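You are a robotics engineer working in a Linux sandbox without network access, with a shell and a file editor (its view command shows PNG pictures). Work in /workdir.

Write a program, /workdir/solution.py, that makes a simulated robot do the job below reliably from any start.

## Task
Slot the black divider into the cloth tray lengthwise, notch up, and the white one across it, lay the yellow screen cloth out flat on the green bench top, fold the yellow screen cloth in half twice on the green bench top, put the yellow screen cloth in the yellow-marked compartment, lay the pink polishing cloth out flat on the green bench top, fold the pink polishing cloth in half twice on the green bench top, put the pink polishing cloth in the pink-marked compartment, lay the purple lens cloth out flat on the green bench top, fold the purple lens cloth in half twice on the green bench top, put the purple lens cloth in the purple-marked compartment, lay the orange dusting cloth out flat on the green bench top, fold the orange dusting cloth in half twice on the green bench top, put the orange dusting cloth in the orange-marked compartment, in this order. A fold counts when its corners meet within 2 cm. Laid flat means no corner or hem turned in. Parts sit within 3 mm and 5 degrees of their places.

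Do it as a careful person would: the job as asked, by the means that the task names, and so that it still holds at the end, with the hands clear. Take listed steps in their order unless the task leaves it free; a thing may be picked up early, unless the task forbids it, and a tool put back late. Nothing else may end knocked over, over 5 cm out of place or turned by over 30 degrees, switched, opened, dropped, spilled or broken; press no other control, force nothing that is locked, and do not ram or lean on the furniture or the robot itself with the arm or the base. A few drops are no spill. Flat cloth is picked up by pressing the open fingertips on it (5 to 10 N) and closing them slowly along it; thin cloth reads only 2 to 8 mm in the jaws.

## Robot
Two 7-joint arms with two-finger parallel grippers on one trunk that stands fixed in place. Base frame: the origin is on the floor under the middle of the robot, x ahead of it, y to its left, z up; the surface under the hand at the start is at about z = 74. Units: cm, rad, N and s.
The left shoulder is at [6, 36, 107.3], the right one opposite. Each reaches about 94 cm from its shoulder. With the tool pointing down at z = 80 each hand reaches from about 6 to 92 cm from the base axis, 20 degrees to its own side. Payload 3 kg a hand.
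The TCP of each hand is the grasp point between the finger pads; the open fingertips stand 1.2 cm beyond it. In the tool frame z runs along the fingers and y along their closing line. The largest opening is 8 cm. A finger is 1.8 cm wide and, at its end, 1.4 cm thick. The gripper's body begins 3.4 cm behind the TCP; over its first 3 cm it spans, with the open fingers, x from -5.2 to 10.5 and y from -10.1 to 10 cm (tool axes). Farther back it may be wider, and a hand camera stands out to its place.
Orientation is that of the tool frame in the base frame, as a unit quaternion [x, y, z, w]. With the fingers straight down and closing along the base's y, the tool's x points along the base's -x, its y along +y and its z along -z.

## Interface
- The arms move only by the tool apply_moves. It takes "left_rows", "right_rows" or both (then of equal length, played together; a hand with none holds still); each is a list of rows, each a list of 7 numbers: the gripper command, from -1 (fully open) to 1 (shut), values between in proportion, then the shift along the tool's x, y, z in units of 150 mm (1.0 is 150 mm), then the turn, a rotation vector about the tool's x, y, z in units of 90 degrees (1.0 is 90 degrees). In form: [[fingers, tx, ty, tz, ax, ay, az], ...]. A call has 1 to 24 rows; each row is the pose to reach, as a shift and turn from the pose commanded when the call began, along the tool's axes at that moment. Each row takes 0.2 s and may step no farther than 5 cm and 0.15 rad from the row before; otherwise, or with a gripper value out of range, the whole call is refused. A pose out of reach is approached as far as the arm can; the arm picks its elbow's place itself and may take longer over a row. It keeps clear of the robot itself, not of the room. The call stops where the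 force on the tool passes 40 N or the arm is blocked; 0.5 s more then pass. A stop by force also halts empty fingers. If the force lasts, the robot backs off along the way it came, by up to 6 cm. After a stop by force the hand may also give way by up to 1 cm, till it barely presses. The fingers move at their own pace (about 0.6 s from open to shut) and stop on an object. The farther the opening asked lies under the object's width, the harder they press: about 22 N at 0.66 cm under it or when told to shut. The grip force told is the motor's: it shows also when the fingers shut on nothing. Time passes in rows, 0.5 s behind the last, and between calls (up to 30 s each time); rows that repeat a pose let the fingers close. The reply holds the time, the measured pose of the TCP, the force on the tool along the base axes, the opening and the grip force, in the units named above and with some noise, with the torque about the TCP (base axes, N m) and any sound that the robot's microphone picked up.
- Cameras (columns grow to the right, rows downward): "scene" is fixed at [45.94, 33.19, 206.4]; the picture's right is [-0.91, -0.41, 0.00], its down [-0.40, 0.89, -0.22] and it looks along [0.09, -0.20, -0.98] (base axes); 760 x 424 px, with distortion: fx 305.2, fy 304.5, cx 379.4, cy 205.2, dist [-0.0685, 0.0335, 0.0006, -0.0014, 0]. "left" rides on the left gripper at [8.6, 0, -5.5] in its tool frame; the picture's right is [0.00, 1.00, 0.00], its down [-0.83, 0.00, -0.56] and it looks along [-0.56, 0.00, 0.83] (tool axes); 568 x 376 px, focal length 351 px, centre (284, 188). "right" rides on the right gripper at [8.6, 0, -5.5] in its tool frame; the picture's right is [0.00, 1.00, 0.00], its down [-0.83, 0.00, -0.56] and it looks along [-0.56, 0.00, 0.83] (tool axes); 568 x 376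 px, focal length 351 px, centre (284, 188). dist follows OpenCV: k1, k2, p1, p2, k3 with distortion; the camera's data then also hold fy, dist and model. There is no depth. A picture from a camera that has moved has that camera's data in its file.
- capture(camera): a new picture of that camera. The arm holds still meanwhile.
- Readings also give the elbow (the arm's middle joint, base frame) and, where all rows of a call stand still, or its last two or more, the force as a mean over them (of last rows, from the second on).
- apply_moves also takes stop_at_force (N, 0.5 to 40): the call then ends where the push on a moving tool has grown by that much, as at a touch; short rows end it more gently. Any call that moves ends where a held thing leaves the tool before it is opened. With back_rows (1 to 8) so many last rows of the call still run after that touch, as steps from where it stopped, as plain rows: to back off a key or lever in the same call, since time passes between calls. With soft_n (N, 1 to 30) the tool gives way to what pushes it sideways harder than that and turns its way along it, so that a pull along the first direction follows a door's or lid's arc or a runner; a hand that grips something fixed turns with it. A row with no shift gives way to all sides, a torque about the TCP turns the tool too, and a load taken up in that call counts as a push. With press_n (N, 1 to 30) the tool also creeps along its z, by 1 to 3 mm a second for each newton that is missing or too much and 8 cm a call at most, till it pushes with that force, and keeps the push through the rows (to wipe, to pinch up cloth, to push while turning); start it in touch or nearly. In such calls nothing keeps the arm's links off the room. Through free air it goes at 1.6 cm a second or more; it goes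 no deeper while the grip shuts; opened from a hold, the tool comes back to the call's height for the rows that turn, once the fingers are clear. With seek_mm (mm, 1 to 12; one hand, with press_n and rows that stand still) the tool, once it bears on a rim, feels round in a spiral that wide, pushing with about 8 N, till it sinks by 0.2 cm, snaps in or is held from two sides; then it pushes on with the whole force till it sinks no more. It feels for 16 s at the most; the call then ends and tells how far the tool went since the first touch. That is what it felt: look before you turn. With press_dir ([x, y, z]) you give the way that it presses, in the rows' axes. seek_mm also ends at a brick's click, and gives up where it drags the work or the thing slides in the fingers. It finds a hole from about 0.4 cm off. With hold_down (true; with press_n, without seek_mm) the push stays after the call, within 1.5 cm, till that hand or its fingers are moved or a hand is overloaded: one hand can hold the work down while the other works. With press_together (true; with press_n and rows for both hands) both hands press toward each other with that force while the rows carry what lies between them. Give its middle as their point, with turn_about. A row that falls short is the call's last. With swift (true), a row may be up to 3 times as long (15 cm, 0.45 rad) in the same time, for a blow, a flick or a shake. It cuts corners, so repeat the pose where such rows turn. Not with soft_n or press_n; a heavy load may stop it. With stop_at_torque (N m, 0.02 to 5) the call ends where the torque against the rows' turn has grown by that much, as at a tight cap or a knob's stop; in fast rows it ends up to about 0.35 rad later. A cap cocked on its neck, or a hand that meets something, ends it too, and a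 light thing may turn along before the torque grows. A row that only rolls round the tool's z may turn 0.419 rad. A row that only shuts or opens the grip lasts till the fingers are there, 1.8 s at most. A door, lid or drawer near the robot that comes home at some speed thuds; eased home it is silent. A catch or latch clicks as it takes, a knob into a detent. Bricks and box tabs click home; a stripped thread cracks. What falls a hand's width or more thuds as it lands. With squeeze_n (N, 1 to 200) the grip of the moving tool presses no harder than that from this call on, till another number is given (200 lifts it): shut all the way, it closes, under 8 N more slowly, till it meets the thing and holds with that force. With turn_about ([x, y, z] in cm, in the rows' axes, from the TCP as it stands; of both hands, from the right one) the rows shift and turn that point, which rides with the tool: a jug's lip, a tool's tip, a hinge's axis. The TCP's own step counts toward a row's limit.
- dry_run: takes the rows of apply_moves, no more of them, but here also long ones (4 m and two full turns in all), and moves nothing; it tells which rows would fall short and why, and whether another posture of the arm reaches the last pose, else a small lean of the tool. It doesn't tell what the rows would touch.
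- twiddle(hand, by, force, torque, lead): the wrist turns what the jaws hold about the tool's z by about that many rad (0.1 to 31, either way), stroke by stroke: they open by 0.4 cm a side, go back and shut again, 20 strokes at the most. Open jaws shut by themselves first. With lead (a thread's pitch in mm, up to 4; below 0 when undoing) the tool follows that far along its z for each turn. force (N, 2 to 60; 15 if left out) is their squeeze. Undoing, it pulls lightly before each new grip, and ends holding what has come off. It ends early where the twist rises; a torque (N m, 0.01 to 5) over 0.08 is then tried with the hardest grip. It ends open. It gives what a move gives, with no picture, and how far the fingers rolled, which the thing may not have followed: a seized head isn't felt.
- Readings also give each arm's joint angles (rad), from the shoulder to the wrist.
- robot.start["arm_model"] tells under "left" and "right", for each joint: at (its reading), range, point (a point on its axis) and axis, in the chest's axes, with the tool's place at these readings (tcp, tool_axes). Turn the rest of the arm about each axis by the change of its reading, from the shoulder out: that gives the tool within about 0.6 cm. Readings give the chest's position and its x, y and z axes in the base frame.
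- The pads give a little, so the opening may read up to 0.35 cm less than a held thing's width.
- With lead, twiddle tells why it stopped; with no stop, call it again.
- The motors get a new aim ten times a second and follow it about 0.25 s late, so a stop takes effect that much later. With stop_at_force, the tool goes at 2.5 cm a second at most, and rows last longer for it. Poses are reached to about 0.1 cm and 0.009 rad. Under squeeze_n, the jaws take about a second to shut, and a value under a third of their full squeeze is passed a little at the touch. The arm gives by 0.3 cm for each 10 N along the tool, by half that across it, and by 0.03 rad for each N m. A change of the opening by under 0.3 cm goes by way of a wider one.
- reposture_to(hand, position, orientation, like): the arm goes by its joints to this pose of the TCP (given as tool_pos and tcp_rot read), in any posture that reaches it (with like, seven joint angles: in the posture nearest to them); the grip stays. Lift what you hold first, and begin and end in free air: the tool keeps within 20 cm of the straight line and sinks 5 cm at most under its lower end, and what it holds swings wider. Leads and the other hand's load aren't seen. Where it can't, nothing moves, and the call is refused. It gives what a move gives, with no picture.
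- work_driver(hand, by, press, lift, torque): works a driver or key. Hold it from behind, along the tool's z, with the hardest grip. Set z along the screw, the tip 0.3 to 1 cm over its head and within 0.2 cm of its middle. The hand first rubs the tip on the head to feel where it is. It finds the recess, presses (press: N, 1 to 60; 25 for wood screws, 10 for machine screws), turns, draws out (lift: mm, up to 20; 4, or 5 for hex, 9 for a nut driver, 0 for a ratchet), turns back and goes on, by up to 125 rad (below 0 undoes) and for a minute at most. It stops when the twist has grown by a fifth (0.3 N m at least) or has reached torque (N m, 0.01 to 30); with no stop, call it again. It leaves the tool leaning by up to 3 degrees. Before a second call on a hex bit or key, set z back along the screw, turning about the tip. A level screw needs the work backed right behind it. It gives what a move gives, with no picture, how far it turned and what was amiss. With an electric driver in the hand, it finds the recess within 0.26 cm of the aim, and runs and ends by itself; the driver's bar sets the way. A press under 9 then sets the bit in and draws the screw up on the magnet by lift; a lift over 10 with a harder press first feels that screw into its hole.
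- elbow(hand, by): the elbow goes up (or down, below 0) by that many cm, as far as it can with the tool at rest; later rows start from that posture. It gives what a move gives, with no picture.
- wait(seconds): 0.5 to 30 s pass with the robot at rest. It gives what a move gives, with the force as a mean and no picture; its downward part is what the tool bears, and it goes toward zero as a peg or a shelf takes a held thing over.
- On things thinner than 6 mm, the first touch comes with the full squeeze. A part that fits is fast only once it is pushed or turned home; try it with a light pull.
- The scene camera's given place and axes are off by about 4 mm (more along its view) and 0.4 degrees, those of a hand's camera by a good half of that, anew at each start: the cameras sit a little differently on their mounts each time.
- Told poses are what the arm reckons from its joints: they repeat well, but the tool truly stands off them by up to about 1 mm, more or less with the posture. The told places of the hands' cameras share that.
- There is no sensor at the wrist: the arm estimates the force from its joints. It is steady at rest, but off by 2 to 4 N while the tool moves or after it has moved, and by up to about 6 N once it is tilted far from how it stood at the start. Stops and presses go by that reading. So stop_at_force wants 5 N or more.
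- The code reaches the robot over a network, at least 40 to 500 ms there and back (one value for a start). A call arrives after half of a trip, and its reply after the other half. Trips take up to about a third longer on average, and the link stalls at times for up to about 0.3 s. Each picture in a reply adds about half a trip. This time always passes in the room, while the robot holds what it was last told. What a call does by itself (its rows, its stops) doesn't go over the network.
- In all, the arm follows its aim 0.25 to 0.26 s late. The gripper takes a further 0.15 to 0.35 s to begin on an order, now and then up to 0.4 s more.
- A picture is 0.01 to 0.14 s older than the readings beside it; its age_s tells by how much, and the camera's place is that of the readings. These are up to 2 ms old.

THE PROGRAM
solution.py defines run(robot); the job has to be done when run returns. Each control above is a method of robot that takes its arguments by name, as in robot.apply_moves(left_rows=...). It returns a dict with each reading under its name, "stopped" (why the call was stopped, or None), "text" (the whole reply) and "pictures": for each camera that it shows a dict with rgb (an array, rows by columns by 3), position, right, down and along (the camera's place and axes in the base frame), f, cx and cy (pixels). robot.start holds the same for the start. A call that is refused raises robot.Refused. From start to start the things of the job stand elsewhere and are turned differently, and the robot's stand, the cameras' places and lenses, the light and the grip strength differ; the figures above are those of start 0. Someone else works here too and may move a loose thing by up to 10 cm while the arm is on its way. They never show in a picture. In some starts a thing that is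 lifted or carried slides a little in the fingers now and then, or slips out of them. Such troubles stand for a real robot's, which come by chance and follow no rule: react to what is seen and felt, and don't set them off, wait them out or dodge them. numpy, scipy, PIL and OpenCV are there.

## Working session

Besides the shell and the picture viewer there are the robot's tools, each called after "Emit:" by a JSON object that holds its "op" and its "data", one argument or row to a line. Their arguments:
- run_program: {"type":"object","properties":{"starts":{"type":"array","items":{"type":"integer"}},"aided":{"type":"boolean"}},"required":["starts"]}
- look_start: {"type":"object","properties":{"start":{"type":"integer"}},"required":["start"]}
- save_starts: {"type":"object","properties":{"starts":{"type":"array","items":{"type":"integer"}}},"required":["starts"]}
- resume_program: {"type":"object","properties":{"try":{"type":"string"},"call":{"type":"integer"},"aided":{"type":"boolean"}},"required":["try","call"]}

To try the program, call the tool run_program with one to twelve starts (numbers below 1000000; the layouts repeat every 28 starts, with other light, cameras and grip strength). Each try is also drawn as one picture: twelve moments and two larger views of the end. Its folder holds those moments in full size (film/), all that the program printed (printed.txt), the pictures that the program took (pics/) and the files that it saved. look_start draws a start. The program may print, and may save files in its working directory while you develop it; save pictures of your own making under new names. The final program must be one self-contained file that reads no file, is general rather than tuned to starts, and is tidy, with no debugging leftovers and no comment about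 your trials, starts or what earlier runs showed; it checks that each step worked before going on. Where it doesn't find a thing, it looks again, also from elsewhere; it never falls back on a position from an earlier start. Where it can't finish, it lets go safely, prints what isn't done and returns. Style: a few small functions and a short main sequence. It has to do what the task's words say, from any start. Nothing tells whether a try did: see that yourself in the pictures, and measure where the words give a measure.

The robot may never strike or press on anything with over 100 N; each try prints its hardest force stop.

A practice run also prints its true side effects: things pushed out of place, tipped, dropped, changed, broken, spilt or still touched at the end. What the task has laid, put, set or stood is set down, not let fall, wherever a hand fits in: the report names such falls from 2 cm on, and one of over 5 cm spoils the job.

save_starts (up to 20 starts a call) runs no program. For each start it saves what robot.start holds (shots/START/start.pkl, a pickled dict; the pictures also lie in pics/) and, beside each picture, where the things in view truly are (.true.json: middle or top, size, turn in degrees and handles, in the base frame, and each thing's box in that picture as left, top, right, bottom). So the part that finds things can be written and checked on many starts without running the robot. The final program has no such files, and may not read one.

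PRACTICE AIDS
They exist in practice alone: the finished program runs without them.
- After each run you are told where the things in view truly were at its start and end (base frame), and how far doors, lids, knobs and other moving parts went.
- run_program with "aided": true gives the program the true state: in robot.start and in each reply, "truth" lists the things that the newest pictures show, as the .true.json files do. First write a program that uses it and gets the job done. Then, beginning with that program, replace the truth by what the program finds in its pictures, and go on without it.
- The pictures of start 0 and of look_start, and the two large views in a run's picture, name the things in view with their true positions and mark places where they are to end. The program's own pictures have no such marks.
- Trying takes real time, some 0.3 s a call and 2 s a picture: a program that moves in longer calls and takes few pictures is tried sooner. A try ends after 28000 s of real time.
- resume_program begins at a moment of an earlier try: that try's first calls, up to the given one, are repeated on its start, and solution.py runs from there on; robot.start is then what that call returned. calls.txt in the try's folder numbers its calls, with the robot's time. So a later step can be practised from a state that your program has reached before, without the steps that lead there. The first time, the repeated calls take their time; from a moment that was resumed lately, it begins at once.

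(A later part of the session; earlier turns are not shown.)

View /workdir/view/a.png

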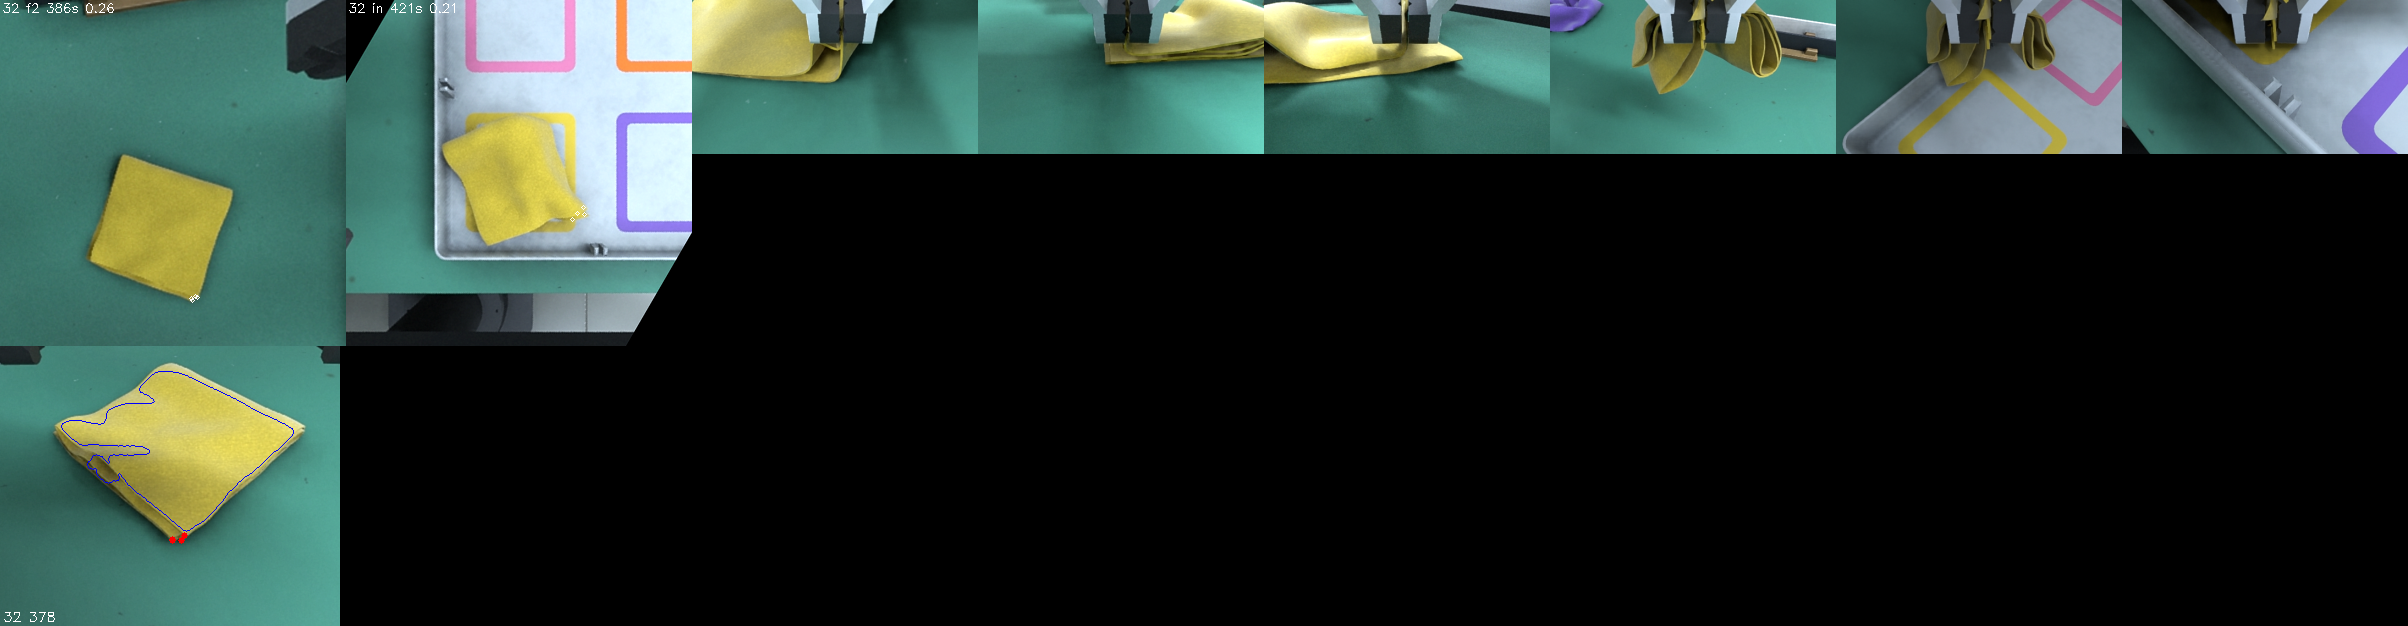

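```bash
cd /workdir && wc -l src/*.py && cat src/4_cloth.py
```

```text
  198 src/1_core.py
  158 src/2_vision.py
  185 src/3_tray.py
  519 src/4_cloth.py
   47 src/5_main.py
   63 src/9_dbg.py
 1170 total
# ----------------------------------------------------------- handling cloth

CLOTH_SIDE = 25.0
FOLDED_SIDE = 12.8
CLOTH_THICKNESS = 0.15
FINGER_THICKNESS = 1.4
SOFT_GRIP = 0.03
CORNER_DEPTH = 1.7
LEFTWARD = np.array([0.0, 1.0])
STRIP_ANGLE = -18


def facing(hand):
    """The yaw at which a hand faces the other one."""
    return -90 * SIDE[hand]


def pair(left, right, lean=3, gap=None, splay=0):
    """Waypoints at which two hands touch the bench; they face each other, but for a splay to the rear."""
    yaw = wrap(heading(right - left) + 135) - 135
    return {"left": pose(left, TOUCH_Z, yaw - splay, lean, 0, gap),
            "right": pose(right, TOUCH_Z, yaw + 180 + splay, lean, 0, gap)}


def abreast(middle, span, ahead=0, **stance):
    """Waypoints of two hands side by side, with their line square to a direction."""
    return pair(middle + span / 2 * towards(ahead + 90), middle - span / 2 * towards(ahead + 90), **stance)


def tipped(spot, onward, angle):
    """A waypoint with the hand's body tipped over in a direction."""
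    turn = Rotation.from_rotvec([*(angle * turned(onward, 90)), 0], degrees=True).as_matrix()
    yaw, pitch, roll = tool_angles(turn @ tool_axes(*spot[3:6]))
    return pose(spot, spot[2], spot[3] + wrap(yaw - spot[3]), pitch, roll)


def carry(rig, spots, onward, steps, **options):
    """Move hands in steps from their spots, each step as run, rise and, if need be, opening and tip."""
    def waypoint(spot, run, rise, gap=None, tip=0):
        return pose(spot[:2] + run * onward, spot[2] + rise, *tipped(spot, onward, tip)[3:6], gap)

    rig.move({hand: [waypoint(spot, *step) for step in steps] for hand, spot in spots.items()}, **options)


def pinch(rig, spots, height=0.6, press=0.17):
    """Feel down from a height till the open fingertips touch, press a little deeper and close them slowly.

    If a hand is rolled, its higher finger stays on the cloth while the other one scrapes along the bench.
    """
    def closing(spot, gap):
        roll = np.clip(np.radians(spot[5]) * (spot[6] + FINGER_THICKNESS) / (gap + FINGER_THICKNESS), -0.12, 0.12)
        slide = np.sign(roll) * (spot[6] - gap) / 2 - 1.2 * roll
        return pose(spot[:2] + slide * towards(spot[3] + 90), spot[2] + height - abs(roll) * gap / 2, *spot[3:5], np.degrees(roll), gap)

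    above = {hand: closing(spot, spot[6]) for hand, spot in spots.items()}
    rig.move({hand: [spot + [*(-back * towards(spot[3])), rise, 0, 0, 0, 0] for back, rise in ((4, 12), (0, 4), (0, 1), (0, 0))]
              for hand, spot in above.items()})
    for hand in spots:
        rig.move({hand: [pose(z=TOUCH_Z - 0.4)]}, pace=0.08, stop_at_force=5)
        if TUNE("shots", 0): shot(rig, hand, "pre")  #dbg
    sunk = {hand: spot[2] - rig.place(hand)[2] + press for hand, spot in above.items()}
    touch = [float(rig.place(h)[2]) for h in spots]  #dbg
    for ease in (0, 0.07, 0.14, 0.22):
        opening = max(rig.width(hand) for hand in spots)
        gaps = np.linspace(opening, SOFT_GRIP, int(opening / 0.37) + 2)
        with suppress(Mishap):
            rig.move({hand: [np.append(closing(spot, late)[:6] - [0, 0, sunk[hand] - ease, 0, 0, 0], gap)
                             for late, gap in zip([opening, *gaps], [*gaps, SOFT_GRIP])] for hand, spot in spots.items()}, hold=1)
            break
    log("   pinch", rig.state["t"], ease, touch, [(rig.state[h + "_force"][2], rig.width(h)) for h in spots])  #dbg


def corner_spot(hand, tip, inward, layers, bite, lean=0):
    """The waypoint with one finger on a corner of some layers and the other on the bench beyond its tip."""
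    yaw = facing(hand) + wrap(heading(inward) + 90 - facing(hand), 180)
    roll = np.degrees(layers * CLOTH_THICKNESS / (bite + 1 + FINGER_THICKNESS)) * towards(yaw + 90) @ inward
    return pose(tip + (bite - 1) / 2 * inward, TOUCH_Z + layers * CLOTH_THICKNESS, yaw, lean, roll, bite + 1)


def scoop(rig, hem, inward):
    """Turn up all layers of a hem like a page, with one finger of the right hand, and close the other on them."""
    def waypoint(run, rise, roll=0.7, turn=25, gap=5):
        reach, lift = turned([gap / 2, TOUCH_Z - BENCH_Z], roll)
        return pose(hem + run * inward + reach * turned(inward, turn), floor + rise + lift, heading(inward) % 360 + turn - 90, 0, roll, gap)

    floor = BENCH_Z
    rig.move({"right": [waypoint(-1.2, rise) for rise in (10, 3, 1, 0.5)]})
    rig.move({"right": [pose(z=TOUCH_Z - 0.3)]}, pace=0.08, stop_at_force=5)
    floor += rig.place("right")[2] - waypoint(0, 0.05)[2]
    push = TUNE("push", 0.9)
    rig.move({"right": [waypoint(-1.2, 0), waypoint(push, 0), waypoint(push + 0.1, 0.4), waypoint(push + 0.4, 1), waypoint(push + 1.2, 2, 8, 20, 3.2),
                        waypoint(push + 1.9, 2.6, 12, 15, 1.4), waypoint(push + 2.4, 2.8, 12, 15, SOFT_GRIP)]}, pace=0.2, hold=2)


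def straddle(rig, corners, depth=CORNER_DEPTH):
    """Close the fingers along the bench from both sides of a corner, so that they gather all its layers."""
    pinch(rig, {hand: pose(tip + depth * inward, TOUCH_Z, easy_yaw(hand, tip, heading(inward)), 0, 0, min(2 * depth + 3.6, 8))
                for hand, (tip, inward) in corners.items()}, height=0.4, press=-0.02)
    check_grip(rig, *corners)


def slide(rig, hand, start, shift, yaw):
    """Press the shut fingertips on the top layer of a cloth and draw it along."""
    rig.move({hand: [pose(start, TOUCH_Z + 4, yaw, 0, 0, 0.2), pose(z=TOUCH_Z + 1.1)]}, pace=3, hold=1)
    rig.move({hand: [pose(z=TOUCH_Z - 0.3)]}, pace=0.08, stop_at_force=5)
    z = rig.place(hand)[2] - 0.08
    rig.move({hand: [pose(z=z), pose(start + shift), pose(), pose(z=z + 1)]}, pace=0.5)
    rig.move({hand: [pose(z=z + 5)]})


def check_grip(rig, *hands):
    grips(rig, hands)  #dbg
    if not all(rig.holds(hand) for hand in hands):
        raise Mishap("the cloth is not in the fingers")


def let_go(rig, spots, height, opening=6):
    """Open the fingers slowly at a height over their spots, then lift them."""
    carry(rig, spots, LEFTWARD, [(0, height, gap) for gap in (1, 2, opening, opening, opening)] + [(0, height + 4)], pace=2)


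def depth_in(outline, xy):
    """How far a point lies inside an outline; negative outside."""
    return cv2.pointPolygonTest(outline, (float(xy[0]), float(xy[1])), True)


def find_cloth(rig, site, colour):
    """Outline of a cloth, wherever on the bench it lies."""
    for hand, near in (("left", (11, 66)), ("left", (19, 60)), ("left", (0, 40)), ("right", (0, 5)), ("right", (25, 15))):
        if hand == "left":
            rig.move({hand: [view_pose(np.append(site.tray + near, BENCH_Z), 54, -10, -25)], "right": [resting("right")]})
            rig.raise_elbows()
        if colour in site.note_cloths(rig.look(hand) if hand == "left" else look_at(rig, hand, site.tray + near)):
            return site.cloths[colour]
    raise Mishap(f"the {colour} cloth was not found")


def pick_up(rig, site, colour):
    """Lift a cloth, however it lies, by a spot clear of other things; returns the hand that holds it."""
    outline, others = site.cloths[colour], [site.cloths[other] for other in site.cloths if other != colour]
    hazards = site.hazards()

    def drawback(hand, xy):
        crowding = sum(max(0, 6 + depth_in(other, xy)) for other in others) + 3 * max(0, 7 - norm(hazards - xy).min())
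        strain = max(0, abs(reach(hand, xy) - 54) - 22) + 2 * (hand == "right")
        return norm(xy - site.work) + 5 * (2 * max(0, 3.5 - depth_in(outline, xy)) + crowding + strain)

    grid = middle_of(outline) + np.mgrid[-14:14:0.7, -14:14:0.7].reshape(2, -1).T
    hand, spot = min(((hand, xy) for hand in SIDE for xy in grid), key=lambda choice: drawback(*choice))
    pinch(rig, {hand: pose(spot, TOUCH_Z, 0, 0, 0, 5.5)}, height=1.4)
    rig.move({hand: [pose(z=BENCH_Z + 10), pose(spot + 4 * unit(site.work - spot), BENCH_Z + 33)]}, pace=3.5)
    check_grip(rig, hand)
    return hand


def put_down(rig, hand, place):
    """Lower a hanging cloth into a heap on the bench."""
    rig.move({hand: [pose(place), pose(z=BENCH_Z + 5)]}, pace=4)
    rig.move({hand: [pose(gap=8), pose(), pose(), pose(z=BENCH_Z + 14), pose(place - [8, 0], BENCH_Z + 28)]})


# ------------------------------------------------- opening a cloth in the air

HANG_AXIS = np.array([50.0, 0.0])
HANG_Z = BENCH_Z + 51
VIEW_DISTANCE = 34
VIEW_TURNS = (-68, -23, 22, 67)


def approach_yaw(hand):
    return -102 * SIDE[hand]


def hanging_mask(picture, colour):
    """The hanging cloth, without things of its colour on the bench behind it."""
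    mask = tint_mask(picture, colour, against_grey=True)
    pixels = np.argwhere(mask)
    mask[tuple(pixels[unit(rays(picture, pixels[:, ::-1]))[:, 2] < -0.11].T)] = 0
    blobs = sorted(contours(mask), key=cv2.contourArea)
    if not blobs or cv2.contourArea(blobs[-1]) < 1500:
        raise Mishap("no cloth hangs from the hand")
    return cv2.drawContours(np.zeros_like(mask), blobs[-1:], 0, 1, -1)


def beside(picture, mask, points):
    """How far points show outside a mask: once with height counting much, once hardly."""
    pixels = project(picture, points).T[::-1]
    return np.array([map_coordinates(distance_transform_edt(mask == 0, sampling=(weight, 1)), pixels, order=0, cval=999)
                     for weight in (4, 0.15)]) * VIEW_DISTANCE / picture["f"]


def hanging_shape(rig, holder, colour):
    """Turn the cloth before the other hand's camera and carve its lower part out of space.

    Returns points measured from the grip, and the margin that the cloth's sway added to them.
    """
    viewer, grip = OTHER[holder], np.append(HANG_AXIS, HANG_Z)

    def misses(points, turn, level):
        view = view_pose(grip + [0, 0, level + 8], VIEW_DISTANCE, approach_yaw(viewer), 70)
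        rig.move({holder: [pose(HANG_AXIS, HANG_Z, facing(holder) + turn, 0, 0)], viewer: [view]}, smooth=True, hold=1)
        picture = rig.look(viewer)
        keep_view(rig, holder, picture, turn)  #dbg
        return beside(picture, hanging_mask(picture, colour), grip + turned(points, turn))

    plane = turned(np.mgrid[0:1, -15:15:0.3, -37:-3:0.3].reshape(3, -1).T, approach_yaw(viewer) - VIEW_TURNS[0])
    low = np.min(plane[:, 2] + 3 * misses(plane, VIEW_TURNS[0], -31)[0])
    space = np.mgrid[-13:13:0.3, -13:13:0.3, low - 7:low + 11:0.3].reshape(3, -1).T
    strict, loose = np.sort([misses(space, turn, low) for turn in VIEW_TURNS], axis=0).swapaxes(0, 1)
    miss = np.maximum(strict[-2], loose[-1])  # a tip seen edge-on may be missing from one view
    margin = miss[np.argmin(space[:, 2] + 3 * miss)] + 0.3
    if margin > 3:
        raise Mishap("the hanging cloth cannot be made out")
    return space[miss < margin], margin


def corner_hold(shape):
    """The lowest corner of a hanging shape and the side from which it is easiest to reach."""
    tip = shape[shape[:, 2].argmin()]
    tip = shape[(norm(shape - tip) < 1.8) & (shape[:, 2] < tip[2] + 1.3)].mean(axis=0)
    spot = np.append(tip[:2], shape[:, 2].min() + 1.4)
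    around = (shape - spot)[shape[:, 2] < spot[2] + 6, :2]
    return spot, {side: np.max(around @ towards(side)) for side in range(0, 360, 10)}


def hem_holds(shape, margin):
    """The two places where the hems rise from the lowest corner, each with the side it faces."""
    level = shape[:, 2].min() + 5
    cut = shape[np.abs(shape[:, 2] - level) < 0.2, :2]
    across = np.linalg.svd(cut - cut.mean(axis=0), full_matrices=False)[2][0]
    holds = []
    for out in (across, -across):
        extent = cut @ out
        end = cut[extent > extent.max() - 2].mean(axis=0)
        holds.append((np.append(end + (extent.max() - margin - 1.2 - end @ out) * out, level), heading(out)))
    return holds


def turn_for(holder, side):
    """How far the holder must turn to show a side of the cloth to the other hand."""
    return wrap(approach_yaw(OTHER[holder]) + 180 - side)


def take_hanging(rig, holder, spot, side):
    """Close the free hand, held level, on a spot of the hanging cloth."""
    taker, turn = OTHER[holder], turn_for(holder, side)
    xy, z = HANG_AXIS + turned(spot[:2], turn), HANG_Z + spot[2]
    yaw = approach_yaw(taker)
    back = pose(xy - 10 * towards(yaw), z - 1, yaw, 85, 0, 6)
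    rig.move({holder: [pose(yaw=facing(holder) + turn)], taker: [back]}, smooth=True, hold=6)
    aim_error(rig, taker, np.append(xy, z), turn)  #dbg
    rig.move({taker: [pose(xy - 4 * towards(yaw)), pose(xy, z), pose(), pose(gap=3), pose(gap=0)]}, pace=2, hold=3)
    grips(rig, [taker])  #dbg
    if not rig.holds(taker):
        rig.move({taker: [pose(gap=8), back]})
    return rig.holds(taker)


def level_hands(rig, holder, span, z, pitch):
    """Swing the two grips side by side."""
    taker = OTHER[holder]
    start = {hand: rig.measured(hand) for hand in SIDE}
    middle, apart = (rig.place(holder) + rig.place(taker)) / 2, rig.place(holder) - rig.place(taker)
    ways = {holder: [], taker: []}
    for share in (0.25, 0.5, 0.75, 1):
        half = unit(unit(apart) * (1 - share) + [0, SIDE[holder] * share, 0]) * (norm(apart) * (1 - share) + span * share) / 2
        for hand, sign in ((holder, 1), (taker, -1)):
            place = middle * (1 - share) + np.append(HANG_AXIS, z) * share + sign * half
            yaw = np.interp(share, [0, 0.6], [start[hand][3], facing(hand)])
            ways[hand].append(pose(place, place[2], yaw, start[hand][4] * (1 - share) + pitch * share, 0))
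    rig.move(ways, pace=4.2)


def hand_over(rig, holder):
    taker = OTHER[holder]
    level_hands(rig, holder, min(norm(rig.place(holder) - rig.place(taker)) - 0.5, 13), HANG_Z - 9, 45)
    check_grip(rig, taker)
    away = HANG_AXIS + [0, 24 * SIDE[holder]]
    rig.move({holder: [pose(gap=8), pose(), pose(), pose(away), pose(z=HANG_Z - 20, yaw=approach_yaw(holder), pitch=60)],
              taker: [pose(), pose(), pose(), pose(z=HANG_Z - 4), pose(HANG_AXIS, HANG_Z, facing(taker) - 30, 0)]})


def swing_round(rig, spots, onward, run, rise):
    """Bring the hands to a step from their spots, keeping the cloth between them stretched."""
    start = {hand: rig.measured(hand) for hand in SIDE}
    span = norm(start["left"][:2] - start["right"][:2])
    ways = {hand: [] for hand in SIDE}
    for share in np.linspace(0, 1, 5)[1:]:
        now = {hand: start[hand] + share * (spot + [*(run * onward), rise, 0, 0, 0, 0] - start[hand])
               for hand, spot in spots.items()}
        middle = (now["left"][:2] + now["right"][:2]) / 2
        for hand, spot in now.items():
            ways[hand].append(pose(middle + span / 2 * unit(spot[:2] - middle), *spot[2:6]))
    rig.move(ways, smooth=True, hold=3)
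    check_grip(rig, *SIDE)


def lay_down(rig, spots, onward):
    """Draw a cloth that hangs between the hands onto the bench till the hands are at their spots."""
    swing_round(rig, spots, onward, -24, 27)
    corners(rig, "hanging")  #dbg
    carry(rig, spots, onward, [(-23.5, 22), (-18.5, 17), (-4, 2.8), (0, 0.6)], pace=2.5)


def open_in_air(rig, site, colour):
    """Regrip till the cloth hangs by a corner, take a far hem too and lay it down with one fold left in it."""
    if pick_up(rig, site, colour) == "right":
        put_down(rig, "right", site.work + 6 * LEFTWARD)
        return
    rig.move({"left": [pose(), pose(HANG_AXIS, HANG_Z, facing("left") - 40)],
              "right": [pose((55, -42), 104, 100, 0), pose((55, -30), 104, approach_yaw("right"), 55)]})
    holder = "left"
    for _ in range(7):
        shape, margin = hanging_shape(rig, holder, colour)
        log("  hang", holder, "t", rig.state["t"], "low", shape[:, 2].min().round(1), "margin", margin)  #dbg
        if shape[:, 2].min() > -1.15 * CLOTH_SIDE:
            spot, bulk = corner_hold(shape)
            side = min(bulk, key=lambda side: max(bulk[side], 2.5) + (turn_for(holder, side) / 75) ** 2)
            if take_hanging(rig, holder, spot, side):
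                hand_over(rig, holder)
                holder = OTHER[holder]
        elif take_hanging(rig, holder, *min(hem_holds(shape, margin), key=lambda hold: abs(turn_for(holder, hold[1])))):
            span = norm(rig.place("left") - rig.place("right")) + 0.5
            level_hands(rig, holder, span, HANG_Z - 17, 15)
            spots, onward = abreast(site.work + [-2, 2], span, 18 * SIDE[holder]), -towards(18 * SIDE[holder])
            lay_down(rig, spots, onward)
            carry(rig, spots, onward, [(0, 0.5, 1), (0, 0.5, 2), (0.5, 0.5, 3), (1, 0.5, 4), (4, 0.5), (4, 6)], pace=1.2)
            return
    raise Mishap("the cloth would not open")


# --------------------------------------------------- flattening and folding

def survey(rig, site, colour, place):
    """Outline of the cloth in the work area, seen from above a place."""
    rig.move({"left": [pose(z=BENCH_Z + 14, gap=8), view_pose(np.append(place, BENCH_Z), 45, -90, -28)],
              "right": [pose(rig.place("right")[:2] - 8 * LEFTWARD, BENCH_Z + 14, gap=8),
                        pose(site.work - [5, 34], BENCH_Z + 22, 45, 0, 0)]})
    rig.raise_elbows()
    picture = rig.look("left")
    outline = site.note_cloths(picture).get(colour)
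    keep_survey(rig, picture, outline, site.work)  #dbg
    if outline is None:
        raise Mishap(f"the {colour} cloth is not in the work area")
    return outline


def misshape(outline, width, length):
    """How far, at worst, an outline is from a full rectangle of a size."""
    box = see_rectangle(outline)
    sides = norm(box - np.roll(box, -1, axis=0))
    blunt = max(-depth_in(outline, corner) for corner in box)
    ragged = max(abs(depth_in(np.float32(box), xy)) for xy in outline)
    log("  shape", sides, "blunt %.2f ragged %.2f" % (blunt, ragged))  #dbg
    return max(blunt, ragged, *np.abs(np.sort(sides) - [width, width, length, length]))


def far_hem(outline):
    """Left and right corner of a straight, square hem on the far side of an outline, or None."""
    found = []
    tips = see_corners(outline)
    for right, ahead, back in tips:
        for left, on, behind in tips:
            along = heading(left - right)
            bends = np.array([heading(ahead), heading(-behind), heading(back) - 90, heading(on) - 90]) - along
            awkward = max(0, abs(wrap(along - 95)) - 40) + 20 * max(0, reach("left", left) - 78, reach("right", right) - 78)
            found.append((abs(norm(left - right) - CLOTH_SIDE + 0.5) + np.abs(wrap(bends)).sum() / 12 + awkward / 4, left, right))
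    flaw, left, right = min(found, key=lambda hem: hem[0], default=(np.inf,) * 3)
    log("  hem flaw", np.round(flaw, 1), left, right)  #dbg
    return (left, right) if flaw < 9 else None


def lay_by_hem(rig, site, left, right):
    """Lift a cloth by both corners of its far hem and draw it out flat."""
    along = unit(right - left)
    straddle(rig, {"left": (left, turned(along, -45)), "right": (right, turned(along, -135))})
    span = min(norm(right - left), CLOTH_SIDE) - TUNE("slack", 1.2)
    carry(rig, abreast((left + right) / 2, span, heading(along) + 90, splay=30), turned(along, -90), [(1, 3), (3, 14), (8, 28)], pace=3.5)
    spots = abreast(site.work + [CLOTH_SIDE / 2, 0], span, splay=30)
    lay_down(rig, spots, towards(0))
    let_go(rig, spots, 0.6)


def lay_flat(rig, site, colour):
    """Spread a cloth out in the work area; returns its outline."""
    outline = find_cloth(rig, site, colour)
    for attempt in range(9):
        area, hem = cv2.contourArea(outline) / CLOTH_SIDE ** 2, far_hem(outline)
        if area > 0.93 and misshape(outline, CLOTH_SIDE, CLOTH_SIDE) < 1.1:
            return outline
        if hem and area > 0.4 and attempt % 4 < 3:
            lay_by_hem(rig, site, *hem)
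        else:
            open_in_air(rig, site, colour)
        outline = survey(rig, site, colour, site.work)
    raise Mishap("the cloth does not lie flat")


def fold_first(rig, site, colour, outline):
    """Lift the flat cloth by the middles of two hems and draw it down doubled; returns its new outline."""
    near_left, near_right, far_right, far_left = see_rectangle(outline)
    left, right = (near_left + far_left) / 2, (near_right + far_right) / 2
    spots = pair(left + 1.75 * unit(right - left), right + 1.75 * unit(left - right), gap=7.7)
    onward = towards(STRIP_ANGLE + 90)
    pinch(rig, spots)
    carry(rig, spots, onward, [(0, 3)], pace=1.5)
    check_grip(rig, *SIDE)
    carry(rig, spots, onward, [(0, 14)], pace=2)
    ends = abreast(site.work + 3 * onward, norm(right - left) - 3.5, STRIP_ANGLE + 90)
    swing_round(rig, ends, onward, -15, 14)
    carry(rig, ends, onward, [(-15, 11), (-13, 8.5), (-9, 6.8), (-5.5, 4.5), (-2, 2.2), (0, 1)], pace=2)
    carry(rig, ends, onward, [(0, 1, 2), (0, 1, 4), (0, 1), (0, 1), (1.5, 2.5), (3, 5)])
    NOW["tag"] = "f1"  #dbg
    outline = survey(rig, site, colour, site.work)
    if misshape(outline, FOLDED_SIDE, CLOTH_SIDE) > 1.1:
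        raise Mishap("the first fold is uneven")
    return outline


def corner_of(box, index):
    """A corner of a box and the direction that halves its angle."""
    return box[index], unit(unit(box[index - 1] - box[index]) + unit(box[index - 3] - box[index]))


def turn_over(rig, box):
    """Lift the far end of a doubled cloth by both corners and lay it onto the near end."""
    along, across = unit(box[2] + box[3] - box[0] - box[1]), unit(box[3] - box[2])
    rig.move({"left": [pose(box[3] + 12 * LEFTWARD, BENCH_Z + 20, pitch=0)]})
    scoop(rig, box[2] + 0.9 * across, -along)
    grips(rig, ["right"]); rel(rig, "scooped", box[2], along); shot(rig, "right", "scoop")  #dbg
    rig.move({"right": [pose(box[2] - 2 * along + 0.3 * across, TOUCH_Z + 2.2, heading(across), 24, 0)]}, pace=1)
    pinch(rig, {"left": corner_spot("left", box[3] - 0.7 * across, turned(-along, 10), 1.6, 2.6, lean=5)}, 0.7, 0.12)
    check_grip(rig, *SIDE)
    start = np.array([rig.place(hand)[:2] for hand in SIDE])
    end = box[:2] + turned(np.array([[3.1, -1.1], [1.2, 0.4]]), heading(along))
    arc = [(pair(*(start + share * (end - start)), lean=22, splay=10 * share - 5), rise)
           for share, rise in ((0, 2), (0.1, 5), (0.3, 7.5), (0.55, 8), (0.8, 5.5), (0.95, 2.3), (1, 1.1))]
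    rig.move({hand: [spots[hand] + [0, 0, rise, 0, 0, 0, 0] for spots, rise in arc] for hand in SIDE}, pace=2)
    grips(rig, SIDE); rel(rig, "land", box[1], along); shot(rig, "right", "land"); shot(rig, "left", "land")  #dbg
    carry(rig, arc[-1][0], -along, [(gap / 2 - 0.5, 1.1, gap) for gap in range(1, 6)] + [(2.5, 1.1), (6, 1.1), (6, 6)], pace=1.2)


def top_corner(rig, colour, near, inward):
    """The outermost corner of a folded cloth and the corner of its top layer, seen from close by."""
    rig.move({"right": [view_pose(np.append(near + 4 * inward, BENCH_Z + 1.5), 20, heading(inward), 10), pose(gap=8)]}, hold=1)
    picture = rig.look("right")
    whole, top = see_cloth(picture, colour), see_top_layer(picture, colour, BENCH_Z + 0.8)
    keep_close(rig, picture, near, inward)  #dbg
    if whole is None or top is None or cv2.contourArea(top) < 0.55 * FOLDED_SIDE ** 2:
        raise Mishap("the top layer is turned back")
    return whole[np.argmin(whole @ inward)], top[np.argmin(top @ inward)] - 0.3 * inward


def match_corners(rig, colour, near, inward):
    """Draw the top layer of a twice folded cloth along till its corner lies on the others."""
    for _ in range(3):
        near, top = top_corner(rig, colour, near, inward)
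        rel(rig, f"top {turned(top - near, 45 - heading(inward))}", near, turned(inward, -45))  #dbg
        shift = near + 0.3 * inward - top
        if norm(shift) < 0.9:
            return
        slide(rig, "right", top + 2.4 * inward, shift, heading(inward))
    raise Mishap("the corners do not meet")


def fold_second(rig, site, colour, outline):
    """Fold the doubled cloth end onto end; returns its new outline."""
    box = see_rectangle(outline, STRIP_ANGLE)
    turn_over(rig, box)
    rig.move({"left": [pose(box[0] + [4, 16], BENCH_Z + 22, pitch=0)]})
    match_corners(rig, colour, *corner_of(box, 1))
    NOW["tag"] = "f2"  #dbg
    outline = survey(rig, site, colour, (box[0] + box[1] + box.mean(axis=0)) / 3)
    if misshape(outline, FOLDED_SIDE, FOLDED_SIDE) > TUNE("f2", 1.5):
        raise Mishap("the second fold is uneven")
    return outline


def stow(rig, site, colour, outline):
    """Lift the folded cloth by its four corners and draw it down into its compartment."""
    site.marks = find_marks(rig, "right", site.marks)
    depth = TUNE("depth2", 2.2)
    tip, inward = corner_of(see_rectangle(outline, STRIP_ANGLE), 1)
    straddle(rig, {"right": (tip, inward)}, depth)
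    carry(rig, {"right": rig.aim["right"].copy()}, inward, [(0, 3), (2, 11), (5, 21)], pace=2.5)
    check_grip(rig, "right")
    shot(rig, "right", "up"); corners(rig, "up")  #dbg
    angle = wrap(tray_pose(site.marks)[1], 90) + 45
    onward = -towards(angle)
    end = {"right": pose(site.marks[colour] + (FOLDED_SIDE / 2 ** 0.5 - depth) * onward, TOUCH_Z + 0.4, angle, -14, 0)}
    carry(rig, end, onward, [(-16, 21)], smooth=True, hold=2)
    check_grip(rig, "right")
    carry(rig, end, onward, [(-16, 16), (-11, 11)], pace=1.5)
    shot(rig, "right", "in")  #dbg
    carry(rig, end, onward, [(-2, 2.5), (0, 0.5)], pace=1.5)
    shot(rig, "right", "in"); corners(rig, "in")  #dbg
    carry(rig, end, onward, [(0, 0.5, 1), (0, 0.5, 2), (0, 0.5, 3), (0, 0.5), (0, 0.5), (0, 4, 3), (0, 12, 8)], pace=2)
    place = site.marks[colour]
    rig.move({"right": [view_pose(np.append(place, TRAY_FLOOR_Z), 38, 60, -30)]})
    picture = rig.look("right")
    outline = see_cloth(picture, colour, TRAY_FLOOR_Z + 0.8)
    NOW["tag"] = "in"; keep_survey(rig, picture, outline, place); corners(rig, "stowed")  #dbg
    if outline is None or norm(middle_of(outline) - place) > 2.5 or misshape(outline, FOLDED_SIDE, FOLDED_SIDE) > 1.5:
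        raise Mishap("the cloth does not lie folded in its compartment")


def set_down(rig, site):
    """Lower whatever cloth the hands hold onto the work area, open them and lift them clear."""
    keeper = max(SIDE, key=lambda hand: rig.holds(hand) * rig.place(hand)[2])
    if rig.holds(keeper) and rig.place(keeper)[2] > BENCH_Z + 5:
        free = OTHER[keeper]
        away = rig.place(free)[:2] - 10 * towards(rig.aim[free][3])
        rig.move({free: [pose(gap=8), pose(), pose(), pose(away, max(rig.place(free)[2], BENCH_Z + 22)), resting(free)]})
        rig.move({keeper: [pose(z=max(rig.place(keeper)[2] - 15, BENCH_Z + 18), pitch=0, roll=0)]})
        put_down(rig, keeper, site.work + 6 * LEFTWARD)
    rig.move({hand: [pose(gap=4), pose(), pose(), pose(z=max(rig.place(hand)[2], BENCH_Z + 16)),
                     pose(rig.place(hand)[:2] + 10 * SIDE[hand] * LEFTWARD), resting(hand)] for hand in SIDE})
```

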